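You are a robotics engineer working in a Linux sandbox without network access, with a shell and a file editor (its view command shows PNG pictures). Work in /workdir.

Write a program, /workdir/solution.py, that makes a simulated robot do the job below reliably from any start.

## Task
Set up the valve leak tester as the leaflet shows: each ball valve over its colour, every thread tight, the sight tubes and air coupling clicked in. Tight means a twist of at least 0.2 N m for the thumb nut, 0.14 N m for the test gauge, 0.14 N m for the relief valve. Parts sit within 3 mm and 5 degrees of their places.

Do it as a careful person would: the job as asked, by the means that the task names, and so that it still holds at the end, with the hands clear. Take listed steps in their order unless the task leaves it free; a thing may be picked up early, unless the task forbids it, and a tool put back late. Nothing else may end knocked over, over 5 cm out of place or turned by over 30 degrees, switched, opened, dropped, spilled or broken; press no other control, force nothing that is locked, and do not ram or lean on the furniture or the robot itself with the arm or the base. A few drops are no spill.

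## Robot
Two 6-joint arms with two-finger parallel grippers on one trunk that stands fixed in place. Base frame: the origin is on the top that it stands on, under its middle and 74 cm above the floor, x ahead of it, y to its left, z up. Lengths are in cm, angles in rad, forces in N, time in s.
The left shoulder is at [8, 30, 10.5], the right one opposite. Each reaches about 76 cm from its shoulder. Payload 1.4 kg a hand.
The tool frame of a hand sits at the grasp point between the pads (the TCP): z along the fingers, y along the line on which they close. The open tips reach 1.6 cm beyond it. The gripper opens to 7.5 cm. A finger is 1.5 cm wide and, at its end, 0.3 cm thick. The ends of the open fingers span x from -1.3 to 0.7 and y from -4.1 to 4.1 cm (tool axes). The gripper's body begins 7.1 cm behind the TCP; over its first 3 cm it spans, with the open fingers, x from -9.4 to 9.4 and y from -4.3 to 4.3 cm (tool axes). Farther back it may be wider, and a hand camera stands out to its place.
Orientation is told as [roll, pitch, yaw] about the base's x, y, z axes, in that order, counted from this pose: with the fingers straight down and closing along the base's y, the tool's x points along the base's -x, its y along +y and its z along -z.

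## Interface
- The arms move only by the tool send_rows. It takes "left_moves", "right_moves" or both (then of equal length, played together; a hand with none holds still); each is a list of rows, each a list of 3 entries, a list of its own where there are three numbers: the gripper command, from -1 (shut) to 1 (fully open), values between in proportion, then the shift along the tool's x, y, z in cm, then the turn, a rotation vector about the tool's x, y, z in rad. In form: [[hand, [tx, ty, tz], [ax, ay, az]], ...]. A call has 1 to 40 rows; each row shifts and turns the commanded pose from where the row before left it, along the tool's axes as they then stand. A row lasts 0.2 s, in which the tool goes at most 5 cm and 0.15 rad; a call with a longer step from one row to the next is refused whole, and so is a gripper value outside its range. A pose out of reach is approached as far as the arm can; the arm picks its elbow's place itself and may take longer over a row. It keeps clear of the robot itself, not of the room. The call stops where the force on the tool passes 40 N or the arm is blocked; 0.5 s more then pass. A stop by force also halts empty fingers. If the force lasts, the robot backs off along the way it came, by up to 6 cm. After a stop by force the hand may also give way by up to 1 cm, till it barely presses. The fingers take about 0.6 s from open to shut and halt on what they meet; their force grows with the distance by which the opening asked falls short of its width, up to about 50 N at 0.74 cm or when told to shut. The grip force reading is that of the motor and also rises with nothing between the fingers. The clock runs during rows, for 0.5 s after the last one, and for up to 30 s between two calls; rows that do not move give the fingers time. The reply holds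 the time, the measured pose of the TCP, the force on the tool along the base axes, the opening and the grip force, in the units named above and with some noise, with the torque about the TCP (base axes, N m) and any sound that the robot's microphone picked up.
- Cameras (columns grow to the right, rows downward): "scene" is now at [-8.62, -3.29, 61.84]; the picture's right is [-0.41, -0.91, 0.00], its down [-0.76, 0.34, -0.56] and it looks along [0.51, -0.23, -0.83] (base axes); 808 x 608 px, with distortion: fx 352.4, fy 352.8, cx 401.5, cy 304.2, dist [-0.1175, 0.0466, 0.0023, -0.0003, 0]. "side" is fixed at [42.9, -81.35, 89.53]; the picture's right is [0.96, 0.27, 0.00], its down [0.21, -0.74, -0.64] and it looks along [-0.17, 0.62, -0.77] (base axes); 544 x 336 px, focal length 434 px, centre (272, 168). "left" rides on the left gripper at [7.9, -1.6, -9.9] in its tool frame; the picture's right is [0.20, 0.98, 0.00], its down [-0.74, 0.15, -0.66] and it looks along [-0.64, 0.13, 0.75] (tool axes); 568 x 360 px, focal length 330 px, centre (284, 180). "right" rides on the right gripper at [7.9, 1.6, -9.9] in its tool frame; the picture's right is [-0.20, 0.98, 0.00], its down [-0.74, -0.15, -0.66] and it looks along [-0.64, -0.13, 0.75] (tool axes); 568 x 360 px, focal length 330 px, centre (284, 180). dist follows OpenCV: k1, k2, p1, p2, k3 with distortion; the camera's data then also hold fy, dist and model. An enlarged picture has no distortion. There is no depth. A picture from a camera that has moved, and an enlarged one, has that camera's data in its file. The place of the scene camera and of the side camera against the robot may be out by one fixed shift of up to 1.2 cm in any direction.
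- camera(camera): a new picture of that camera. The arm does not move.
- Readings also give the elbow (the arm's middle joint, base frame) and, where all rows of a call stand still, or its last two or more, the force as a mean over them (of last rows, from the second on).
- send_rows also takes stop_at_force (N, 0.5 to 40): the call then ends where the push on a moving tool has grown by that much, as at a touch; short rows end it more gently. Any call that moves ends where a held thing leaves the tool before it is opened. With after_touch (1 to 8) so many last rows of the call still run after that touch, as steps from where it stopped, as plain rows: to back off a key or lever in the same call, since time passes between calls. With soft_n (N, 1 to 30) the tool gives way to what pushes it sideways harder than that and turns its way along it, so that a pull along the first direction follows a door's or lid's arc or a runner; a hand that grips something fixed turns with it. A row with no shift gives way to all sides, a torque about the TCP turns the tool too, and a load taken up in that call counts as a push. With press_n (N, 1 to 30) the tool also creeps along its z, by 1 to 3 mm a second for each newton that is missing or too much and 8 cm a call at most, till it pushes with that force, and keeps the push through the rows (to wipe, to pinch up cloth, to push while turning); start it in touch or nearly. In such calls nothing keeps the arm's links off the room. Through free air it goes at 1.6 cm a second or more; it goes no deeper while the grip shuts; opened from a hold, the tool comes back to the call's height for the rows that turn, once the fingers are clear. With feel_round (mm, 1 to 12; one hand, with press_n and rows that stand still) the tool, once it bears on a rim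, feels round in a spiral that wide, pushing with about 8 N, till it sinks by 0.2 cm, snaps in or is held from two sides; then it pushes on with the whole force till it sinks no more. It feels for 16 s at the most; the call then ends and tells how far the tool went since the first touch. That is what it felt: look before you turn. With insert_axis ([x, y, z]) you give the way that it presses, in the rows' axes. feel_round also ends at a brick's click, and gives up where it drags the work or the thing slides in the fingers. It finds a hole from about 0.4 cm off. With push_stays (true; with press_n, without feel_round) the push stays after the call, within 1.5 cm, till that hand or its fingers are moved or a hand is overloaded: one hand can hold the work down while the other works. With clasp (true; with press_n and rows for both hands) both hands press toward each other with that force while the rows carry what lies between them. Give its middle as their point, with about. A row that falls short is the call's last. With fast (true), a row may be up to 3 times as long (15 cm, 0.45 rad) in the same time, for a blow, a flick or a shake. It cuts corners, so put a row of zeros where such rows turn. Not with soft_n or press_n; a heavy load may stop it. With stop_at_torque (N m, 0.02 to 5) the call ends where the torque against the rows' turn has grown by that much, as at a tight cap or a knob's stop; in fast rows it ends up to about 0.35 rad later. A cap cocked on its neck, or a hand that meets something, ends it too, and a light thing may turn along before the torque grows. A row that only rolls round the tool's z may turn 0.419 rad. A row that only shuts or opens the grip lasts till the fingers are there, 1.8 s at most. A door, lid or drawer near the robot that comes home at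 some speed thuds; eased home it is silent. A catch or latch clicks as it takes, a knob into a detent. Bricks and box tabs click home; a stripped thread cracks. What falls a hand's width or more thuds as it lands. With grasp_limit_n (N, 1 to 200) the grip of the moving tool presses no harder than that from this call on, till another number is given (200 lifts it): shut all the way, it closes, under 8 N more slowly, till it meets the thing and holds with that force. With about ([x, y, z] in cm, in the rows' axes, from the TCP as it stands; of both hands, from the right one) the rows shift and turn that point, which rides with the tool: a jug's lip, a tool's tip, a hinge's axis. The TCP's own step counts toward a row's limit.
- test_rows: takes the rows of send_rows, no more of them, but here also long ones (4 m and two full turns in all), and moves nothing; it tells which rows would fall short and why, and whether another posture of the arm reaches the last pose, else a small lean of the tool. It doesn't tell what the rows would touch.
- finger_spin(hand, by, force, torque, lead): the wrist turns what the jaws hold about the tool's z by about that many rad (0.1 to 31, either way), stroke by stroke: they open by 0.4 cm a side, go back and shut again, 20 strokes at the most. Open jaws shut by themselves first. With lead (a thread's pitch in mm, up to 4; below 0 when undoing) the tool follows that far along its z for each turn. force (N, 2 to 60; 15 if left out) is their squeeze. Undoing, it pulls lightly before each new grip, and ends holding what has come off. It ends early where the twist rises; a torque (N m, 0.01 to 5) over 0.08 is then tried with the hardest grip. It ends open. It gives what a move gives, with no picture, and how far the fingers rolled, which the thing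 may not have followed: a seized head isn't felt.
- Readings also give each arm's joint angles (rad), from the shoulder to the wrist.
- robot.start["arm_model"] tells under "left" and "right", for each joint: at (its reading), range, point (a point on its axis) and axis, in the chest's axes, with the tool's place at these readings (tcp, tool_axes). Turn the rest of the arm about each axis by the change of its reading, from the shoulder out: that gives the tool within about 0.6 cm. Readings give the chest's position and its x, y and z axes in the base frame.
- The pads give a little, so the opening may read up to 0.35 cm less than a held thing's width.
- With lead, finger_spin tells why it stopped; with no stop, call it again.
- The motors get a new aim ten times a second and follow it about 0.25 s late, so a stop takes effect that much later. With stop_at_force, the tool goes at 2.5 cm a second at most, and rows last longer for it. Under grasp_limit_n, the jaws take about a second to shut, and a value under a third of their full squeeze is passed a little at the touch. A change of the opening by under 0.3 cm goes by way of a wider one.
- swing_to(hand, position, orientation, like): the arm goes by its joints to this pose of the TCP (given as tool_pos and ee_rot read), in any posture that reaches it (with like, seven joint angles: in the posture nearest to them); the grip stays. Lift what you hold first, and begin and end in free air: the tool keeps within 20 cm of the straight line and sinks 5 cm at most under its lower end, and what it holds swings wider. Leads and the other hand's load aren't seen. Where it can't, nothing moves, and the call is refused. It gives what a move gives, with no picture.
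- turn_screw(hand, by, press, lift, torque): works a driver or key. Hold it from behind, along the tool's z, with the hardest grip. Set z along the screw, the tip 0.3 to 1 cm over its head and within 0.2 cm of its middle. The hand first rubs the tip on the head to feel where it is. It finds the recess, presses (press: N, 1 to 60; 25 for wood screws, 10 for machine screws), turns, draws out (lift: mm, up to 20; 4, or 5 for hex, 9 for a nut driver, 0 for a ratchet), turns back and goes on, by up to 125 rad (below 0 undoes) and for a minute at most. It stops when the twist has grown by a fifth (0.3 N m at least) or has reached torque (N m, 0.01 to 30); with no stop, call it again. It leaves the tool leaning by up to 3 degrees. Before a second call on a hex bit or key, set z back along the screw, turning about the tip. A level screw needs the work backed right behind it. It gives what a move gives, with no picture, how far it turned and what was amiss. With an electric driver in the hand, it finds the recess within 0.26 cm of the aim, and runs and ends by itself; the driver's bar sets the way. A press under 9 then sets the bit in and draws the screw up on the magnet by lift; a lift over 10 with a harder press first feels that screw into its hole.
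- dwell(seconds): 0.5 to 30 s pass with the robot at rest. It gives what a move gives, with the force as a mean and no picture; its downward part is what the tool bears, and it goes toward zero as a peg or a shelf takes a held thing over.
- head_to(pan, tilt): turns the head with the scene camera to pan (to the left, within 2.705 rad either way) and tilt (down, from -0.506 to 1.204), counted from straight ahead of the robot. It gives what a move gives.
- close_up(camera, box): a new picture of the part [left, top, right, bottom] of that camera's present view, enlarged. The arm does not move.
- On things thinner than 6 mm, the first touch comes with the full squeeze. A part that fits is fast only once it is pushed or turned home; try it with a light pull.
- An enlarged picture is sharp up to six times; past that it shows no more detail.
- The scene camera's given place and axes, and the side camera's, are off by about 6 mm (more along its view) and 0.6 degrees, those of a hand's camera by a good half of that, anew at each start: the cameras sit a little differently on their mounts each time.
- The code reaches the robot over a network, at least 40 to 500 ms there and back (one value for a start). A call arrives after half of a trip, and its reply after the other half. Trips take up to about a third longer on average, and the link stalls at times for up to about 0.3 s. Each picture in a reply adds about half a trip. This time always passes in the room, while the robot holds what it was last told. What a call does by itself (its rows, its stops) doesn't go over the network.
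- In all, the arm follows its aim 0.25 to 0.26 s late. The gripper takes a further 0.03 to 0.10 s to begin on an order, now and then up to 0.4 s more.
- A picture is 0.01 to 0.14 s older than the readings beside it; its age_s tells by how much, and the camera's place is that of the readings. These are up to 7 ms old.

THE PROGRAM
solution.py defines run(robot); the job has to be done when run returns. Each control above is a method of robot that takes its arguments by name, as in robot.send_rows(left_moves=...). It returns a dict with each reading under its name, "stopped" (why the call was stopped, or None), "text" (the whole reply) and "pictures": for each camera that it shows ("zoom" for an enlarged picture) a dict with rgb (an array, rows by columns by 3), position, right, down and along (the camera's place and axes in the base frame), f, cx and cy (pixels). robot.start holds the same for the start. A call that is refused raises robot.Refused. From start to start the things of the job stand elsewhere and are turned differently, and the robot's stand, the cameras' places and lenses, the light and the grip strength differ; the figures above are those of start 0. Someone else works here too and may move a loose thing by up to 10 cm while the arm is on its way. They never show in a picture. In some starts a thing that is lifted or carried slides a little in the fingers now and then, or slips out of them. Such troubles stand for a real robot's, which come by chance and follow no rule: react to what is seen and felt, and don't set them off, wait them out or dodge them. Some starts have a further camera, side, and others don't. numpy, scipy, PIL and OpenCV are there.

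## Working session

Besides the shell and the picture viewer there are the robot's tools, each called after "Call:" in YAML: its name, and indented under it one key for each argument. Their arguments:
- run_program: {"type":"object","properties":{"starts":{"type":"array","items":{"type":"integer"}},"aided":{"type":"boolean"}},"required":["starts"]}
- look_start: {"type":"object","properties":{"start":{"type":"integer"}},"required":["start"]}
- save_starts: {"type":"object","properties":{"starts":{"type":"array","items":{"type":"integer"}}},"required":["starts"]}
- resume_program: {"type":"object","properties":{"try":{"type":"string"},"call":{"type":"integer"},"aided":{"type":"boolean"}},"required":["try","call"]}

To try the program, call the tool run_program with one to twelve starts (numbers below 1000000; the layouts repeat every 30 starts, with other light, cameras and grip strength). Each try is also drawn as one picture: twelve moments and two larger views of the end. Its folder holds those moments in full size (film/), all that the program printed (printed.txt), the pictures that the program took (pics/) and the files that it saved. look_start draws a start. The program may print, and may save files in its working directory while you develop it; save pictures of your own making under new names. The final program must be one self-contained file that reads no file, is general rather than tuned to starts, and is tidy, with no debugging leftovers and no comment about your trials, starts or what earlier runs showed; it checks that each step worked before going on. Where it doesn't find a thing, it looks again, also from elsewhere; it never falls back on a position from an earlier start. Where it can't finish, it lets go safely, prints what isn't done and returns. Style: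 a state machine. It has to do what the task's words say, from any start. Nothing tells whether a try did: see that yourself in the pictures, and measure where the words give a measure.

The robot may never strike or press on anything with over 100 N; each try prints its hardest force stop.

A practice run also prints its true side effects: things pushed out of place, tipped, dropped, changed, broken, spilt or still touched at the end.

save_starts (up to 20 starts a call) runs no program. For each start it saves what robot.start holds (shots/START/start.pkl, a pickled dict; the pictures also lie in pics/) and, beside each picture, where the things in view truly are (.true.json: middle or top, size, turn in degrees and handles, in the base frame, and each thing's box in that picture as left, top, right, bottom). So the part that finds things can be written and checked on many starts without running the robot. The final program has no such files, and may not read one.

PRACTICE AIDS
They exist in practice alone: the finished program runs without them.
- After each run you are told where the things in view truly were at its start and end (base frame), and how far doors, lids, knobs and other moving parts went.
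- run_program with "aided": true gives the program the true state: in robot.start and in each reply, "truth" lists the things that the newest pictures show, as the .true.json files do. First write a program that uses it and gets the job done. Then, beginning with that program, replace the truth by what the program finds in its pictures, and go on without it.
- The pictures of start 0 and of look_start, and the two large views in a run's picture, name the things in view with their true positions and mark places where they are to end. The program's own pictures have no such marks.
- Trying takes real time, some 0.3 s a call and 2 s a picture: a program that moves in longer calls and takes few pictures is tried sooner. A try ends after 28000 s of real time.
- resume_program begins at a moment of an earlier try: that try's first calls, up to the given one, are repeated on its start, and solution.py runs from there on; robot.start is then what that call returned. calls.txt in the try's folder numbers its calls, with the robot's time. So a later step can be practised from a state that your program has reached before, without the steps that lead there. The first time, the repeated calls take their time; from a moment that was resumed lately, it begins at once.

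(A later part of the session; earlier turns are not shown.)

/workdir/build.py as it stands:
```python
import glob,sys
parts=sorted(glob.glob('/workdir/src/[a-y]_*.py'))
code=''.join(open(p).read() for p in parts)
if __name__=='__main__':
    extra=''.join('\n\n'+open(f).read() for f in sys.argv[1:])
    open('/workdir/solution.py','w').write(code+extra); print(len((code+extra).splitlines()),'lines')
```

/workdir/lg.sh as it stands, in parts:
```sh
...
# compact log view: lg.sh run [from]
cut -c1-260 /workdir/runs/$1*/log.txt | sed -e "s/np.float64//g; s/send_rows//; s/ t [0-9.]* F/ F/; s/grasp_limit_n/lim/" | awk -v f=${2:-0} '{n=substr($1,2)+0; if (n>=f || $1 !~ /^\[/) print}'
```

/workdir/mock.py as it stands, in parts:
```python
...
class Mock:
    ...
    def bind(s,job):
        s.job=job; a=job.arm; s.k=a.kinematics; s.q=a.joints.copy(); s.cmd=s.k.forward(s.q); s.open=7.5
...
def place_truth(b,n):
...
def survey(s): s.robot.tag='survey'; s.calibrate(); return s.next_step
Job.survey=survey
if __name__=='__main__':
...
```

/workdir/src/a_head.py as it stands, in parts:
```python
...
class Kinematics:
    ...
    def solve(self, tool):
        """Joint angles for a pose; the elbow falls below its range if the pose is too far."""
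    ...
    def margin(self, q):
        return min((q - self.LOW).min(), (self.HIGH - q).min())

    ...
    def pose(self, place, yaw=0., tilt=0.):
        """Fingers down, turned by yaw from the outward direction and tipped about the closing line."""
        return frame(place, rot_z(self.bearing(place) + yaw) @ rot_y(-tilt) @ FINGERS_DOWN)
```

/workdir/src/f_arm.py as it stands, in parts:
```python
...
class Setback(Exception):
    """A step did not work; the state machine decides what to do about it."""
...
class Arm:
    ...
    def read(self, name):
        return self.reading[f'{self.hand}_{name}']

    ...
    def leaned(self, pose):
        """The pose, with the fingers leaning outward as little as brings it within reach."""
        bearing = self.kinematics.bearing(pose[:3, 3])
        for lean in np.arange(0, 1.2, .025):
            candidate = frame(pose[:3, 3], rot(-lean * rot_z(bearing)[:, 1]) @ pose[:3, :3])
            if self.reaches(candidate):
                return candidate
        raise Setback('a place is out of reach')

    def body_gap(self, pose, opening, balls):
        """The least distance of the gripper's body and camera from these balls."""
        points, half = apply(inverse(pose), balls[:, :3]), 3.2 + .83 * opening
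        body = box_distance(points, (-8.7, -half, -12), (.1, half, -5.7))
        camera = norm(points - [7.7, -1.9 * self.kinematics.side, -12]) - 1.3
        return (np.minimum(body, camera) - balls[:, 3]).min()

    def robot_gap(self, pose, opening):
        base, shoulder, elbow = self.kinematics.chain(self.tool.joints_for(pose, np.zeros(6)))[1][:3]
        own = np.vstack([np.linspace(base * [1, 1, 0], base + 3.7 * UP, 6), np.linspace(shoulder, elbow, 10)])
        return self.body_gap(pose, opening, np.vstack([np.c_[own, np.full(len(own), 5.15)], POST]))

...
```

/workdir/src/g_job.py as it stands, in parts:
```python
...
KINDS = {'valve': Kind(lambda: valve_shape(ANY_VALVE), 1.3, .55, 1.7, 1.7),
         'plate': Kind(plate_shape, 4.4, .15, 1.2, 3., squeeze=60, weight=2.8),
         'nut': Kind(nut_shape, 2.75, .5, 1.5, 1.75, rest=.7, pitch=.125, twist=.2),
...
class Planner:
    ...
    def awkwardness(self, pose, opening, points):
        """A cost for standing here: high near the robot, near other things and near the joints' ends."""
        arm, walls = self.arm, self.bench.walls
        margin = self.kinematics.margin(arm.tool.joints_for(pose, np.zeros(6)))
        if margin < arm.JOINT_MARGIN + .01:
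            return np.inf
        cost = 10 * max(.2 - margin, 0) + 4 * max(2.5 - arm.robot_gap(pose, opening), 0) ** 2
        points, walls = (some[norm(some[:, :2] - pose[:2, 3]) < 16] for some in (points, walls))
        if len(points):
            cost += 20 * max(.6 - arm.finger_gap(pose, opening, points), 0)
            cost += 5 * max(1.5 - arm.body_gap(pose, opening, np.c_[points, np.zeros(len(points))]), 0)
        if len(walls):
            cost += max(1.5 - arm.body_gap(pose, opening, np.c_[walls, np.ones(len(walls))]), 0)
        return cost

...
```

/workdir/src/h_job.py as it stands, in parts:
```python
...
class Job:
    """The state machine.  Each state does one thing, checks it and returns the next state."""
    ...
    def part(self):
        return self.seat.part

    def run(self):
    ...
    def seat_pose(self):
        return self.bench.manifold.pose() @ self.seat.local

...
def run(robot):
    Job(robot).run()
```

```bash
cd /workdir; sed -i "s/^Job.survey=survey/Job.survey=survey\ndef click(s): s.bring_to(0); return s.let_go\nJob.click=click/" mock.py; export OMP_NUM_THREADS=1 OPENBLAS_NUM_THREADS=1; (python3 mock.py $(seq 0 14) > tmp/mock_a.txt 2>&1 &  python3 mock.py $(seq 15 29) > tmp/mock_b.txt 2>&1; wait); cat tmp/mock_a.txt tmp/mock_b.txt | grep -v "is set up" | sed "s/'//g; s/thumb //g; s/ball //g; s/sight //g; s/clamp //g" | uniq | cut -c1-330
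```

```text
0 right r [28, 30, 37, 34, 36, 39] trays [19, 36, 56, 34, 47, 46]
    345 calls 3552 rows 160 pics 20s {self: (2.3, valve 6, pick_up), wall: (2.4, plate, place), finger: (0.4, valve 6, insert), body: (3.8, air coupling, insert)} valve:-0.15 gauge:0.45 relie:0.30 coupl:0.75
1 left r [27, 20, 22, 29, 27, 27] trays [31, 30, 43, 37, 43, 36]
    347 calls 3605 rows 160 pics 18s {self: (3.6, None, survey), finger: (0.4, valve 6, insert), body: (4.1, gauge, pick_up), wall: (2.4, relief valve, place)} plate:-0.15/-0.2
2 left r [27, 20, 22, 29, 26, 26] trays [37, 23, 41, 43, 43, 36]
    346 calls 3596 rows 160 pics 18s {self: (3.2, tube 2, pick_up), finger: (0.3, tube 2, insert), body: (4.8, plate, let_go), wall: (2.5, gauge, place)} plate:-0.15/-0.2
3 left r [20, 10, 14, 20, 16, 17] trays [29, 28, 35, 43, 36, 27]
    454 calls 3985 rows 187 pics 24s {self: (0.7, nut 2, tighten), finger: (0.3, tube 2, insert), body: (0.7, plate, insert), wall: (-0.5, plate, pick_up)} valve:-0.15 valve:-0.30 plate:-0.45/-2.6 nut[1.2,0.1] nut[1.3,0.1] rel[1.9,0.0] tube:0.30
4 left r [28, 21, 23, 30, 27, 27] trays [20, 27, 40, 44, 34, 39]
    345 calls 3611 rows 160 pics 18s {self: (2.4, valve 2, pick_up), finger: (0.3, tube 2, insert), body: (4.8, plate, let_go), wall: (2.8, tube 4, pick_up)} plate:-0.15/-0.2
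5 left r [27, 18, 17, 27, 23, 22] trays [39, 18, 32, 45, 41, 36]
    345 calls 3648 rows 160 pics 19s {self: (2.2, nut 2, run_down), finger: (0.4, tube 2, insert), body: (4.8, plate, let_go), wall: (3.7, tube 5, pick_up)} plate:-0.15/-0.2
6 right r [30, 29, 35, 35, 36, 38] trays [17, 37, 56, 45, 36, 45]
    345 calls 3528 rows 160 pics 19s {self: (2.7, valve 4, pick_up), finger: (0.4, valve 6, insert), body: (4.3, air coupling, insert), wall: (2.5, valve 5, pick_up)} plate:-0.15/-0.2 gauge:0.45 relie:0.45 coupl:0.60
7 right r [29, 27, 32, 33, 34, 36] trays [19, 36, 42, 49, 38, 47]
    346 calls 3600 rows 160 pics 19s {self: (2.0, valve 6, pick_up), finger: (0.4, valve 6, insert), body: (3.0, air coupling, pick_up), wall: (2.1, plate, pick_up)} valve:-0.15 nut:0.15
8 left r [26, 16, 15, 26, 22, 21] trays [37, 24, 34, 47, 45, 32]
    398 calls 3755 rows 173 pics 17s {self: (1.8, nut 2, run_down), finger: (0.3, tube 2, insert), body: (4.6, gauge, pick_up), wall: (3.4, gauge, place)} plate:-0.15/-0.2 nut[1.7,0.1]
9 left r [28, 21, 22, 30, 27, 27] trays [36, 27, 45, 46, 43, 37]
    347 calls 3657 rows 160 pics 16s {self: (3.6, None, survey), finger: (0.4, tube 2, insert), body: (4.7, plate, pick_up), wall: (2.4, relief valve, place)} plate:-0.15/-0.2
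10 left r [20, 10, 14, 20, 16, 17] trays [32, 27, 39, 39, 36, 28]
    456 calls 4052 rows 187 pics 22s {self: (0.7, nut 2, tighten), finger: (0.3, tube 2, insert), body: (0.7, plate, insert), wall: (0.5, gauge, pick_up)} valve:-0.15 valve:-0.30 plate:-0.45/-2.6 nut[1.2,0.1] nut[1.3,0.1] rel[1.9,0.0] tube:0.30
11 right r [27, 29, 36, 33, 35, 38] trays [16, 34, 51, 33, 47, 48]
    345 calls 3514 rows 160 pics 16s {self: (2.2, valve 5, pick_up), finger: (0.4, valve 6, insert), body: (3.4, plate, insert), wall: (2.1, plate, place)} plate:-0.30/-0.4 nut:0.15 gauge:0.30 relie:0.15 coupl:0.45
12 left r [27, 20, 21, 29, 26, 26] trays [33, 31, 43, 36, 45, 38]
    347 calls 3647 rows 160 pics 18s {self: (3.6, None, survey), finger: (0.4, tube 2, insert), body: (4.7, plate, pick_up), wall: (2.2, gauge, pick_up)} plate:-0.15/-0.2
13 left r [27, 21, 22, 29, 27, 27] trays [26, 21, 34, 37, 43, 36]
    345 calls 3586 rows 160 pics 15s {self: (2.9, tube 1, pick_up), finger: (0.3, tube 2, insert), body: (4.7, plate, pick_up), wall: (2.8, tube 6, pick_up)} plate:-0.15/-0.2
14 left r [27, 20, 22, 29, 27, 27] trays [25, 26, 40, 41, 38, 39]
    345 calls 3591 rows 160 pics 15s {self: (3.6, None, survey), finger: (0.3, tube 2, insert), body: (4.8, plate, let_go), wall: (2.9, gauge, pick_up)} plate:-0.15/-0.2
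15 left r [19, 10, 15, 19, 16, 17] trays [35, 27, 31, 40, 32, 27]
Setback: a place is out of reach.
Not done: place tube 4
Not done: place tube 5
Not done: place tube 6
Not done: park 
    469 calls 3828 rows 185 pics 23s {self: (1.3, plate, let_go), finger: (0.3, nut 1, place), body: (-0.4, plate, let_go), wall: (2.2, air coupling, place)} valve:-0.15 valve:-0.45 valve:-0.30 plate:-0.60/-2.7 nut[1.2,0.2] rel[1.7,0.1] tube:0.15
16 left r [26, 20, 22, 29, 26, 26] trays [33, 23, 40, 36, 40, 38]
    345 calls 3629 rows 160 pics 18s {self: (3.0, tube 2, pick_up), finger: (0.3, tube 2, insert), body: (4.8, plate, let_go), wall: (2.8, gauge, pick_up)} plate:-0.15/-0.2
17 left r [28, 20, 21, 29, 26, 26] trays [33, 28, 35, 39, 41, 35]
    345 calls 3590 rows 160 pics 17s {self: (3.6, None, survey), finger: (0.4, tube 2, insert), body: (4.7, plate, pick_up), wall: (2.8, gauge, place)} plate:-0.15/-0.2
18 left r [27, 20, 22, 29, 26, 26] trays [34, 30, 41, 49, 38, 39]
    346 calls 3626 rows 160 pics 17s {self: (3.6, None, survey), finger: (0.3, tube 2, insert), body: (4.7, air coupling, pick_up), wall: (2.4, relief valve, place)} plate:-0.15/-0.2
19 left r [21, 12, 14, 21, 18, 18] trays [22, 26, 30, 38, 39, 29]
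    425 calls 3840 rows 180 pics 20s {self: (1.2, nut 2, run_down), finger: (0.3, tube 2, insert), body: (1.6, plate, let_go), wall: (2.2, plate, place)} valve:-0.15 plate:-0.45/-1.6 nut[1.3,0.1] nut[1.2,0.2]
20 left r [27, 20, 21, 29, 26, 26] trays [36, 20, 39, 45, 41, 39]
    345 calls 3581 rows 160 pics 17s {self: (3.1, tube 3, pick_up), finger: (0.4, tube 2, insert), body: (4.8, plate, let_go), wall: (2.5, relief valve, place)} plate:-0.15/-0.2
21 left r [28, 18, 15, 27, 23, 21] trays [36, 19, 35, 44, 45, 34]
    425 calls 3863 rows 180 pics 18s {self: (1.5, nut 2, run_down), finger: (0.4, tube 4, insert), body: (4.8, plate, let_go), wall: (2.1, air coupling, place)} plate:-0.15/-0.2 nut[1.3,0.1] nut[1.2,0.2]
22 left r [28, 21, 22, 30, 27, 27] trays [35, 24, 38, 47, 38, 37]
    345 calls 3606 rows 160 pics 17s {self: (3.6, None, survey), finger: (0.4, tube 2, insert), body: (4.8, plate, let_go), wall: (2.5, gauge, place)} plate:-0.15/-0.2
23 left r [27, 21, 23, 29, 27, 28] trays [31, 25, 39, 44, 47, 35]
    345 calls 3553 rows 160 pics 16s {self: (3.7, tube 5, pick_up), finger: (0.4, valve 6, insert), body: (4.8, plate, let_go), wall: (2.5, gauge, pick_up)} plate:-0.15/-0.2 nut:0.15
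24 left r [28, 21, 22, 29, 27, 27] trays [34, 23, 45, 47, 41, 34]
    347 calls 3678 rows 160 pics 16s {self: (3.4, tube 2, pick_up), finger: (0.4, tube 2, insert), body: (4.7, plate, pick_up), wall: (1.6, relief valve, place)} plate:-0.15/-0.2
25 left r [27, 21, 22, 29, 27, 27] trays [31, 28, 46, 42, 48, 37]
    347 calls 3654 rows 160 pics 18s {self: (3.6, None, survey), finger: (0.3, tube 2, insert), body: (4.7, plate, pick_up), wall: (1.8, relief valve, place)} plate:-0.15/-0.2 gauge:0.45 coupl:-0.15
26 left r [26, 16, 15, 26, 21, 20] trays [42, 20, 32, 47, 44, 36]
    397 calls 3768 rows 173 pics 18s {self: (1.6, nut 2, run_down), finger: (0.3, tube 2, insert), body: (4.8, plate, let_go), wall: (5.4, air coupling, place)} valve:0.15 plate:-0.15/-0.2 nut[1.7,0.1] nut[1.4,0.2]
27 left r [26, 20, 23, 29, 26, 27] trays [29, 31, 46, 40, 33, 34]
    348 calls 3653 rows 160 pics 19s {self: (3.6, None, survey), finger: (0.4, valve 6, insert), body: (3.9, air coupling, pick_up), wall: (1.2, relief valve, place)} plate:-0.15/-0.2 relie:-0.15
28 left r [26, 16, 15, 26, 21, 20] trays [35, 24, 34, 40, 43, 34]
    449 calls 3937 rows 186 pics 17s {self: (1.8, nut 2, run_down), finger: (0.3, tube 3, insert), body: (4.1, gauge, pick_up), wall: (2.7, relief valve, place)} plate:-0.15/-0.2 nut[1.2,0.2]
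29 left r [27, 17, 15, 26, 22, 20] trays [29, 23, 36, 45, 38, 31]
    433 calls 3896 rows 182 pics 17s {self: (1.7, nut 2, run_down), finger: (0.3, tube 2, insert), body: (4.7, plate, pick_up), wall: (2.4, relief valve, place)} plate:-0.15/-0.2 nut[1.3,0.2] nut[1.2,0.2]
```

```bash
cd /workdir; cat > t8.py <<'E'
import sys; sys.argv=sys.argv[:1]
exec(open('/workdir/mock.py').read().split("if __name__")[0])
import traceback
n=15
R=Mock(n); R.info=[]; R.key=None; job=Job(R); R.bind(job); place_truth(job.bench,n); k=job.arm.kinematics
def rec(s):
    return None
_i=Setback.__init__
def si(s,*a): traceback.print_stack(limit=6); print(job.arm.planned[:3,3], job.arm.joints, job.part.local); 
Setback.__init__=si
Job.recover=rec
job.run()
arm=job.arm; part=job.part
for z in (9,10,11,12,13,14,16,18):
    print(z,[(round(np.degrees(y)),round(k.margin(k.solve(k.pose([*job.seat_pose()[:2,3],z],y))),2),round(arm.robot_gap(k.pose([*job.seat_pose()[:2,3],z],y),3.1),1)) for y in np.radians([-90,-60,-30,0,30,60,90])])
E
python3 t8.py 2>&1 | sed 's/np.float64//g' | cut -c1-220 | tail -40
```

```text
  File "<string>", line 1445, in run
  File "<string>", line 72, in g
  File "<string>", line 1650, in carry
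  File "<string>", line 1360, in travel
  File "<string>", line 936, in leaned
  File "/workdir/t8.py", line 9, in si
    def si(s,*a): traceback.print_stack(limit=6); print(job.arm.planned[:3,3], job.arm.joints, job.part.local);
[18.05  4.11 17.06] [-1.11  0.19  1.43  1.47  1.57  0.15] [[-1.    0.    0.   -0.  ]
 [ 0.    1.    0.    0.  ]
 [-0.    0.   -1.    4.98]
 [ 0.    0.    0.    1.  ]]
Setback: a place is out of reach.
Not done: place sight tube 4
Not done: place sight tube 5
Not done: place sight tube 6
Not done: park 
9 [(-90, (0.11), (-1.7)), (-60, (0.17), (-0.1)), (-30, (0.2), (-0.9)), (0, (0.21), (-1.1)), (30, (0.2), (2.1)), (60, (0.17), (-0.1)), (90, (0.11), (-1.7))]
10 [(-90, (0.08), (-1.4)), (-60, (0.13), (0.1)), (-30, (0.16), (-0.3)), (0, (0.17), (-0.5)), (30, (0.16), (2.5)), (60, (0.13), (0.1)), (90, (0.08), (-1.4))]
11 [(-90, (0.04), (-0.9)), (-60, (0.09), (0.5)), (-30, (0.12), (-0.0)), (0, (0.13), (-0.1)), (30, (0.12), (2.9)), (60, (0.09), (0.5)), (90, (0.04), (-0.9))]
12 [(-90, (0.01), (-0.2)), (-60, (0.06), (1.0)), (-30, (0.08), (0.4)), (0, (0.09), (0.3)), (30, (0.08), (3.2)), (60, (0.06), (1.0)), (90, (0.01), (-0.2))]
13 [(-90, (-0.03), (0.5)), (-60, (0.02), (1.6)), (-30, (0.05), (0.9)), (0, (0.06), (0.8)), (30, (0.05), (3.5)), (60, (0.02), (1.6)), (90, (-0.03), (0.5))]
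14 [(-90, (-0.06), (1.3)), (-60, (-0.02), (2.3)), (-30, (0.01), (1.3)), (0, (0.02), (1.2)), (30, (0.01), (4.0)), (60, (-0.02), (2.3)), (90, (-0.06), (1.3))]
16 [(-90, (-0.13), (2.5)), (-60, (-0.09), (3.4)), (-30, (-0.06), (2.0)), (0, (-0.05), (1.9)), (30, (-0.06), (4.5)), (60, (-0.09), (3.4)), (90, (-0.13), (2.5))]
18 [(-90, (-0.2), (3.5)), (-60, (-0.16), (4.2)), (-30, (-0.13), (2.5)), (0, (-0.12), (2.4)), (30, (-0.13), (5.0)), (60, (-0.16), (4.2)), (90, (-0.2), (3.5))]
```

```bash
cd /workdir; python3 - <<'E'
p='src/f_arm.py'; s=open(p).read()
s=s.replace('''        """The pose, with the fingers leaning outward as little as brings it within reach."""''','''        """The pose, with the fingers leaning outward or inward as little as brings it within reach."""''')
s=s.replace("for lean in np.arange(0, 1.2, .025):","for lean in sorted(np.arange(-20, 48) * .025, key=lambda lean: abs(lean - .001)):")
open(p,'w').write(s)
p='src/g_job.py'; s=open(p).read()
s=s.replace("cost += 5 * max(1.5 - arm.body_gap(pose, opening, np.c_[points, np.zeros(len(points))]), 0)","cost += 8 * max(1.5 - arm.body_gap(pose, opening, np.c_[points, np.zeros(len(points))]), 0) ** 2")
s=s.replace("squeeze=60, weight=2.8)","squeeze=60, spare=.5, weight=2.8)")
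open(p,'w').write(s)
E
export OMP_NUM_THREADS=1 OPENBLAS_NUM_THREADS=1; (python3 mock.py 15 19 > tmp/mock_a.txt 2>&1 &  python3 mock.py 3 10 > tmp/mock_b.txt 2>&1; wait); cat tmp/mock_a.txt tmp/mock_b.txt | grep -v "is set up" | sed "s/'//g; s/thumb //g; s/ball //g; s/sight //g; s/clamp //g" | uniq | cut -c1-330; python3 build.py dev.py full.py
```

```text
15 left r [19, 10, 15, 19, 16, 17] trays [35, 27, 31, 40, 32, 27]
Setback: a place is out of reach.
Not done: place tube 4
Not done: place tube 5
Not done: place tube 6
Not done: park 
    469 calls 3822 rows 185 pics 21s {self: (0.5, plate, let_go), finger: (0.3, tube 3, insert), body: (0.7, plate, insert), wall: (2.2, air coupling, place)} valve:-0.15 valve:-0.45 valve:-0.30 plate:-0.45/-2.6 nut[1.2,0.2] rel[1.7,0.1] tube:0.15
19 left r [21, 12, 14, 21, 18, 18] trays [22, 26, 30, 38, 39, 29]
    425 calls 3840 rows 180 pics 23s {self: (1.2, nut 2, run_down), finger: (0.3, tube 2, insert), body: (1.6, plate, let_go), wall: (2.3, relief valve, place)} valve:-0.15 plate:-0.45/-1.6 nut[1.3,0.1] nut[1.2,0.2]
3 left r [20, 10, 14, 20, 16, 17] trays [29, 28, 35, 43, 36, 27]
    454 calls 3985 rows 187 pics 22s {self: (0.7, nut 2, tighten), finger: (0.3, tube 2, insert), body: (0.7, plate, insert), wall: (-0.2, plate, place)} valve:-0.15 valve:-0.30 plate:-0.45/-2.6 nut[1.2,0.1] nut[1.3,0.1] rel[1.9,0.0] tube:0.30
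10 left r [20, 10, 14, 20, 16, 17] trays [32, 27, 39, 39, 36, 28]
    456 calls 4052 rows 187 pics 23s {self: (0.7, nut 2, tighten), finger: (0.3, tube 2, insert), body: (0.7, plate, insert), wall: (0.5, gauge, pick_up)} valve:-0.15 valve:-0.30 plate:-0.45/-2.6 nut[1.2,0.1] nut[1.3,0.1] rel[1.9,0.0] tube:0.30
1877 lines
```

```bash
cd /workdir; ls; wc -l src/*.py dev.py full.py solution.py; cat build.py; cat lg.sh
```

```text
base0.py
base1.py
build.py
cal1.py
cal2.py
col0.py
dev.py
dev_fit.py
dev_fit2.py
dev_models.py
exp1.py
exp2.py
exp3.py
exp4.py
exp_self.py
exp_spin.py
fin1.py
fin2.py
full.py
geo1.py
geo2.py
kin0.py
lag0.py
lag1.py
lg.sh
mock.py
mont.py
off.py
pics
runs
shots
solution.py
src
start0
t1.py
t2.py
t3.py
t4.py
t5.py
t6.py
t7.py
t8.py
t_col.py
t_find.py
t_self.py
t_self2.py
tmp
truth.py
vis0.py
   159 src/a_head.py
   116 src/b_shape.py
   129 src/c_models.py
   127 src/d_view.py
   315 src/e_world.py
   214 src/f_arm.py
   332 src/g_job.py
   381 src/h_job.py
    73 dev.py
    27 full.py
  1877 solution.py
  3750 total
import glob,sys
parts=sorted(glob.glob('/workdir/src/[a-y]_*.py'))
code=''.join(open(p).read() for p in parts)
if __name__=='__main__':
    extra=''.join('\n\n'+open(f).read() for f in sys.argv[1:])
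    open('/workdir/solution.py','w').write(code+extra); print(len((code+extra).splitlines()),'lines')
#!/bin/bash
# compact log view: lg.sh run [from]
cut -c1-260 /workdir/runs/$1*/log.txt | sed -e "s/np.float64//g; s/send_rows//; s/ t [0-9.]* F/ F/; s/grasp_limit_n/lim/" | awk -v f=${2:-0} '{n=substr($1,2)+0; if (n>=f || $1 !~ /^\[/) print}'
```

```bash
cd /workdir; cat src/a_head.py src/f_arm.py
```

```text
"""Sets up the valve leak tester: valves, clamp plate, thumb nuts, fittings, sight tubes.

Lengths are in cm, angles in rad, forces in N.  Every thing has a small edge and colour
model.  A Kalman filter fits these models to the pictures and, along with the places of
the things, learns how far the arm and its camera are from what the motors read.
"""
from dataclasses import dataclass
from itertools import product

import cv2
import numpy as np
from scipy.optimize import linear_sum_assignment
from scipy.spatial import ConvexHull
from scipy.spatial.transform import Rotation

PI = np.pi
UP = np.array([0., 0., 1.])
FINGERS_DOWN = np.diag([-1., 1., -1.])


# ---------------------------------------------------------------- frames

def rot(vector):
    return cv2.Rodrigues(np.asarray(vector, float))[0]


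def rot_x(angle):
    return rot([angle, 0, 0])


def rot_y(angle):
    return rot([0, angle, 0])


def rot_z(angle):
    return rot([0, 0, angle])


def turn_of(matrix):
    return Rotation.from_matrix(matrix).as_rotvec()


def frame(place=(0, 0, 0), axes=np.eye(3)):
    pose = np.eye(4)
    pose[:3, :3], pose[:3, 3] = axes, place
    return pose


def inverse(pose):
    return frame(-pose[:3, :3].T @ pose[:3, 3], pose[:3, :3].T)


def apply(pose, points):
    return np.asarray(points, float) @ pose[:3, :3].T + pose[:3, 3]


def shifted(pose, step):
    return frame(pose[:3, 3] + step, pose[:3, :3])


def norm(vector):
    return np.linalg.norm(vector, axis=-1)


def unit(vector):
    return vector / (norm(vector)[..., None] + 1e-12)


def lean_of(pose):
    """Angle between the z axis of a pose and the vertical."""
    return np.arccos(np.clip(pose[2, 2], -1, 1))


# ---------------------------------------------------------------- kinematics

class Kinematics:
    """Joints: yaw, shoulder, elbow, wrist pitch, wrist yaw, roll; alike for both arms."""
    LOW = np.array([-2.58, -1.535, 0.30, -1.535, 0.035, -2.059])
    HIGH = np.array([2.58, 2.059, 3.054, 1.535, 3.106, 2.059])
    WRIST_TO_TCP = np.array([-4.4, 0, -16.63])
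    GIVE = 1 / np.array([8000, 8000, 8000, 1000, 1000, 1000])
    LINK_MASSES = (1.3, 1.0, 0.45, 0.4, 0.7)

    def __init__(self, hand):
        self.side = 1. if hand == 'left' else -1.
        self.base = np.array([6, 30 * self.side, 10.5])

    def from_reading(self, angles):
        q = np.array(angles, float)[[0, 1, 3, 4, 5, 6]]
        q[0] *= -self.side
        q[4] = self.side * (q[4] - PI / 2) + PI / 2
        q[5] *= self.side
        return q

    def chain(self, q):
        """The tool's pose, and a point and the axis of each joint."""
        column = rot_z(q[0])
        shoulder = self.base + column @ [2, 0, 0]
        upper = column @ rot_y(q[1])
        elbow = shoulder + upper @ [0, 0, 26.4]
        fore = upper @ rot_y(q[2] - PI / 2)
        pitch = elbow + fore @ [24.5, 0, 6.0]
        link = fore @ rot_y(q[3] - PI / 2)
        wrist = pitch + link @ [0, 0, -7.4]
        hand = link @ rot_x(q[4] - PI / 2) @ rot_z(q[5])
        tool = frame(wrist + hand @ self.WRIST_TO_TCP, hand @ FINGERS_DOWN)
        points = np.array([self.base, shoulder, elbow, pitch, wrist, wrist])
        axes = np.array([UP, column[:, 1], column[:, 1], column[:, 1], link[:, 0], hand[:, 2]])
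        return tool, points, axes

    def forward(self, q):
        return self.chain(q)[0]

    def solve(self, tool):
        """Joint angles for a pose; the elbow falls below its range if the pose is too far."""
        hand = tool[:3, :3] @ FINGERS_DOWN
        wrist = tool[:3, 3] - hand @ self.WRIST_TO_TCP - self.base
        yaw = np.arctan2(wrist[1], wrist[0])
        local = rot_z(-yaw) @ hand
        pitch = np.arctan2(local[0, 2], local[2, 2])
        out = np.hypot(wrist[0], wrist[1]) - 2 + 7.4 * np.sin(pitch)
        high = wrist[2] + 7.4 * np.cos(pitch)
        upper, fore = 26.4, np.hypot(24.5, 6)
        bend = np.arccos(np.clip((out ** 2 + high ** 2 - upper ** 2 - fore ** 2) / (2 * upper * fore), -1, 1))
        shoulder = np.arctan2(out, high) - np.arctan2(fore * np.sin(bend), upper + fore * np.cos(bend))
        elbow = bend + np.arctan2(6, 24.5)
        return np.array([yaw, shoulder, elbow, pitch + PI - shoulder - elbow,
                         PI / 2 - np.arcsin(np.clip(local[1, 2], -1, 1)), np.arctan2(local[1, 0], local[1, 1])])

    def margin(self, q):
        return min((q - self.LOW).min(), (self.HIGH - q).min())

    def weight_torques(self, q):
        tool, points, axes = self.chain(q)
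        centres = [(points[1] + points[2]) / 2, (points[2] + points[3]) / 2, points[3], points[4],
                   apply(tool, [-3, 0, -9])]
        torques = np.zeros(6)
        for link, (mass, centre) in enumerate(zip(self.LINK_MASSES, centres)):
            lever = (np.cross(centre - points, -0.098 * mass * UP) * axes).sum(1)
            torques[:link + 2] += lever[:link + 2]
        return torques

    def yielding(self, q, force, point):
        """How far the soft joints give way to an upward force on a point of the tool."""
        tool, points, axes = self.chain(q)
        return self.GIVE * force * np.cross(axes, apply(tool, point) - points)[:, 2]

    def bearing(self, place):
        return np.arctan2(place[1] - self.base[1], place[0] - self.base[0])

    def distance(self, place):
        return norm(np.asarray(place)[:2] - self.base[:2])

    def around(self, bearing, distance, height):
        return np.array([self.base[0] + distance * np.cos(bearing), self.base[1] + distance * np.sin(bearing), height])

    def pose(self, place, yaw=0., tilt=0.):
        """Fingers down, turned by yaw from the outward direction and tipped about the closing line."""
        return frame(place, rot_z(self.bearing(place) + yaw) @ rot_y(-tilt) @ FINGERS_DOWN)


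# ---------------------------------------------------------------- the arm

FULL_OPENING = 7.5
FINGERTIP = 1.78
POST = np.array([(0, 0, 2, 5.5), (0, 0, 8, 5.2), (-1, 0, 13, 3), (-2.5, 0, 17, 3), (-4, 0, 21, 3), (-6, 0, 25, 3)])


class Setback(Exception):
    """A step did not work; the state machine decides what to do about it."""


def box_distance(points, low, high):
    outside = np.maximum(np.array(low) - points, points - np.array(high))
    return norm(outside.clip(0)) + outside.max(-1).clip(None, 0)


def between(start, end, share):
    turn = turn_of(start[:3, :3].T @ end[:3, :3])
    return frame(start[:3, 3] + share * (end[:3, 3] - start[:3, 3]), start[:3, :3] @ rot(share * turn))


class Arm:
    """Moves the true tool pose.  Each joint is led by the amount that friction makes it lag."""
    JOINT_MARGIN = .05

    def __init__(self, robot, hand, world):
        self.robot, self.hand, self.kinematics = robot, hand, Kinematics(hand)
        self.reading = robot.start
        self.joints = self.kinematics.from_reading(self.read('joint angles'))
        self.given_mount = inverse(self.kinematics.forward(self.joints)) @ View.given_pose(robot.start['pictures'][hand])
        self.tool = Tool(world, self.kinematics, self.joints)
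        self.camera = Node(world, 'hand camera', self.tool, self.given_mount, (.3, .3, .3, .005, .005, .005))
        self.fingers = {side: Node(world, 'finger', self.tool, frame(), FIXED, finger_shape(side)) for side in (-1, 1)}
        self.links = [Node(world, name, None, frame(), FIXED) for name in ('upper arm', 'forearm')]
        self.lag, self.sides = np.zeros(6), np.zeros(6)
        self.lag_scale = np.ones((2, 6))
        self.load, self.load_point = 0., np.zeros(3)
        self.aim, self.aim_known = self.joints, False
        self.width, self.rows, self.last_leg = FULL_OPENING, [], np.zeros(6)
        self.snapped = False
        self.take(robot.start)

    def read(self, name):
        return self.reading[f'{self.hand}_{name}']

    def take(self, reply):
        """Takes over the readings of a reply."""
        self.reading = reply
        self.snapped |= 'snap' in reply['text']
        self.joints = self.kinematics.from_reading(self.read('joint angles'))
        self.tool.set_joints(self.joints, self.sides)
        for side, finger in self.fingers.items():
            finger.put(self.tool, frame([0, side * self.read('opening') / 2, 0]), (0, .03, 0, 0, 0, 0))
        for link, balls in zip(self.links, self.balls(self.joints)):
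            link.shape = Balls(balls)
        if self.aim_known:
            self.lag += self.aim - self.aim_for(self.joints)
        else:
            self.aim = self.aim_for(self.joints)
        self.planned = self.pose()
        return reply

    def pose(self):
        return self.tool.pose()

    def aim_for(self, joints):
        """The command that holds these joint angles against friction and the upward force on the tool."""
        return joints + self.lag - self.kinematics.yielding(joints, self.load, self.load_point)

    def balls(self, joints):
        """The room that the arm takes up, below and beyond its elbow."""
        tool, (base, shoulder, elbow, pitch, wrist, _), _ = self.kinematics.chain(joints)
        hand = np.c_[apply(tool, [(-4, -6, -8), (-4, 0, -8), (-4, 6, -8), (-2, -3, -3), (-2, 3, -3), (7, 0, -11)]),
                     (4.5, 5, 4.5, 3.5, 3.5, 3.5)]
        return (np.vstack([np.linspace([*base[:2], 1, 4.6], [*shoulder, 5.3], 5), np.linspace([*shoulder, 4], [*elbow, 6.5], 9)]),
                np.vstack([np.linspace([*elbow, 7], [*pitch, 6], 8), np.linspace([*pitch, 6], [*wrist, 6], 3), hand]))

    def reaches(self, pose, margin=JOINT_MARGIN):
        return self.kinematics.margin(self.tool.joints_for(pose, np.zeros(6))) > margin

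    def leaned(self, pose):
        """The pose, with the fingers leaning outward or inward as little as brings it within reach."""
        bearing = self.kinematics.bearing(pose[:3, 3])
        for lean in sorted(np.arange(-20, 48) * .025, key=lambda lean: abs(lean - .001)):
            candidate = frame(pose[:3, 3], rot(-lean * rot_z(bearing)[:, 1]) @ pose[:3, :3])
            if self.reaches(candidate):
                return candidate
        raise Setback('a place is out of reach')

    def body_gap(self, pose, opening, balls):
        """The least distance of the gripper's body and camera from these balls."""
        points, half = apply(inverse(pose), balls[:, :3]), 3.2 + .83 * opening
        body = box_distance(points, (-8.7, -half, -12), (.1, half, -5.7))
        camera = norm(points - [7.7, -1.9 * self.kinematics.side, -12]) - 1.3
        return (np.minimum(body, camera) - balls[:, 3]).min()

    def robot_gap(self, pose, opening):
        base, shoulder, elbow = self.kinematics.chain(self.tool.joints_for(pose, np.zeros(6)))[1][:3]
        own = np.vstack([np.linspace(base * [1, 1, 0], base + 3.7 * UP, 6), np.linspace(shoulder, elbow, 10)])
        return self.body_gap(pose, opening, np.vstack([np.c_[own, np.full(len(own), 5.15)], POST]))

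    def finger_gap(self, pose, opening, points):
        points = apply(inverse(pose), points)
        return min(((points - [0, side * opening / 2, 0]) @ planes[:, :3].T + planes[:, 3]).max(1).min()
                   for side, finger in self.fingers.items() for planes in finger.shape.blocks)

    def usual_lag(self, joints):
        return np.array([6, 4 + 1.6 * abs(self.kinematics.weight_torques(joints)[1]), 14, 9, 6, 9]) / 1000

    def row(self, shift=(0, 0, 0), turn=(0, 0, 0)):
        return [float(2 * self.width / FULL_OPENING - 1), [float(x) for x in shift], [float(x) for x in turn]]

    def plan(self, poses, speed=1.):
        """Queues the rows of one leg through these poses, starting and ending softly."""
        if not self.aim_known:
            self.regain_aim()
        stations, sides = [self.joints], self.sides
        for pose in poses:
            sides = np.clip(sides + (self.tool.joints_for(pose, sides) - stations[-1]) / .004, -1, 1)
            stations.append(self.tool.joints_for(pose, sides))
        stations = np.array(stations)
        if min(self.kinematics.margin(joints) for joints in stations[1:]) < 0:
            raise Setback('a place is out of reach')
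        lengths = [0.]
        for start, end in zip(stations, stations[1:]):
            _, origins, axes = self.kinematics.chain((start + end) / 2)
            tool = self.kinematics.forward((start + end) / 2)[:3, 3]
            shift, turn = (end - start) @ np.cross(axes, tool - origins), (end - start) @ axes
            lengths.append(lengths[-1] + max(norm(shift) / 3.8, norm(turn) / .13, np.abs(end - start).max() / .16, 1e-6))
        count = 2
        while True:
            steps = speed * np.minimum(np.minimum(np.arange(1, count + 1) / 2.5, (np.arange(count, 0, -1) / 4) ** 1.5), 1)
            if steps.sum() >= lengths[-1]:
                break
            count += 1
        for length in np.cumsum(steps) / steps.sum() * lengths[-1]:
            self.step_to(np.array([np.interp(length, lengths, column) for column in stations.T]))
        self.sides, self.last_leg, self.planned = sides, stations[-1] - stations[-2], poses[-1]

    def step_to(self, joints):
        change = joints - self.joints
        most = self.usual_lag(joints) * self.lag_scale[(change > 0).astype(int), range(6)]
        wanted = np.sign(change) * most - self.lag
        self.lag = self.lag + wanted * np.clip(20 * np.abs(change) / (np.abs(wanted) + 1e-9), 0, 1)
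        start, end = self.kinematics.forward(self.aim), self.kinematics.forward(self.aim_for(joints))
        whole = inverse(start) @ end
        count = int(max(norm(whole[:3, 3]) / 4.9, norm(turn_of(whole[:3, :3])) / .147)) + 1
        for index in range(count):
            part = inverse(between(start, end, index / count)) @ between(start, end, (index + 1) / count)
            self.rows.append(self.row(part[:3, 3], turn_of(part[:3, :3])))
        self.joints, self.aim = joints, self.aim_for(joints)

    def plan_line(self, pose, speed=1., lean=False):
        count = int(norm(pose[:3, 3] - self.planned[:3, 3]) / 1.5) + 1
        poses = [between(self.planned, pose, (index + 1) / count) for index in range(count)]
        self.plan([self.leaned(step) for step in poses] if lean else poses, speed)

    def send(self, free=True, **options):
        """Plays the queued rows; from a move through free air it learns how far each joint lags."""
        rows, self.rows = self.rows + [self.row()], []
        for first in range(0, len(rows), 40):
            reply = self.robot.send_rows(**{f'{self.hand}_moves': rows[first:first + 40]}, **options)
            if reply['stopped'] or any('out of reach' in key for key in reply):
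                self.aim_known = False
                self.take(reply)
                return False
        self.take(reply)
        if self.aim_known and free:
            for joint in np.flatnonzero(np.abs(self.last_leg) > .004):
                way = int(self.last_leg[joint] > 0)
                seen = self.lag[joint] * (2 * way - 1) / self.usual_lag(self.joints)[joint]
                self.lag_scale[way, joint] += .4 * (np.clip(seen, .2, 2.2) - self.lag_scale[way, joint])
        self.last_leg = np.zeros(6)
        return True

    def go(self, free=True):
        if not self.send(free):
            raise Setback('the arm was stopped on its way')

    def regain_aim(self):
        """After a touch the commanded pose is unknown; a swing to where the arm stands sets it anew."""
        self.aim = np.clip(self.aim_for(self.joints), Kinematics.LOW + .01, Kinematics.HIGH - .01)
        pose = self.kinematics.forward(self.aim)
        angles = Rotation.from_matrix(pose[:3, :3] @ FINGERS_DOWN).as_euler('xyz')
        reply = self.robot.swing_to(hand=self.hand, position=pose[:3, 3].tolist(), orientation=angles.tolist())
        self.aim_known = True
        self.take(reply)

    def miss(self, pose, point=(0, 0, FINGERTIP)):
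        return apply(self.pose(), point) - apply(pose, point)

    def settle(self, pose, tolerance=.15, point=(0, 0, FINGERTIP)):
        """Corrects until a point of the tool is where the pose puts it."""
        for _ in range(2):
            if norm(self.miss(pose, point) * [1, 1, .5]) < tolerance:
                break
            self.plan([pose], .15)
            self.go(free=False)

    def set_width(self, width, **options):
        self.width, self.rows = width, []
        reply = self.robot.send_rows(**{f'{self.hand}_moves': [self.row()]}, **options)
        self.aim_known &= not reply['stopped']
        self.take(reply)
        return self.read('opening')

    def plan_load(self, load, rows=4):
        """Queues rows that build up a downward push (or take up a weight, if below 0) where the tool stands."""
        if not self.aim_known:
            self.regain_aim()
        for self.load in np.linspace(self.load, load, rows + 1)[1:]:
            self.step_to(self.joints)
```

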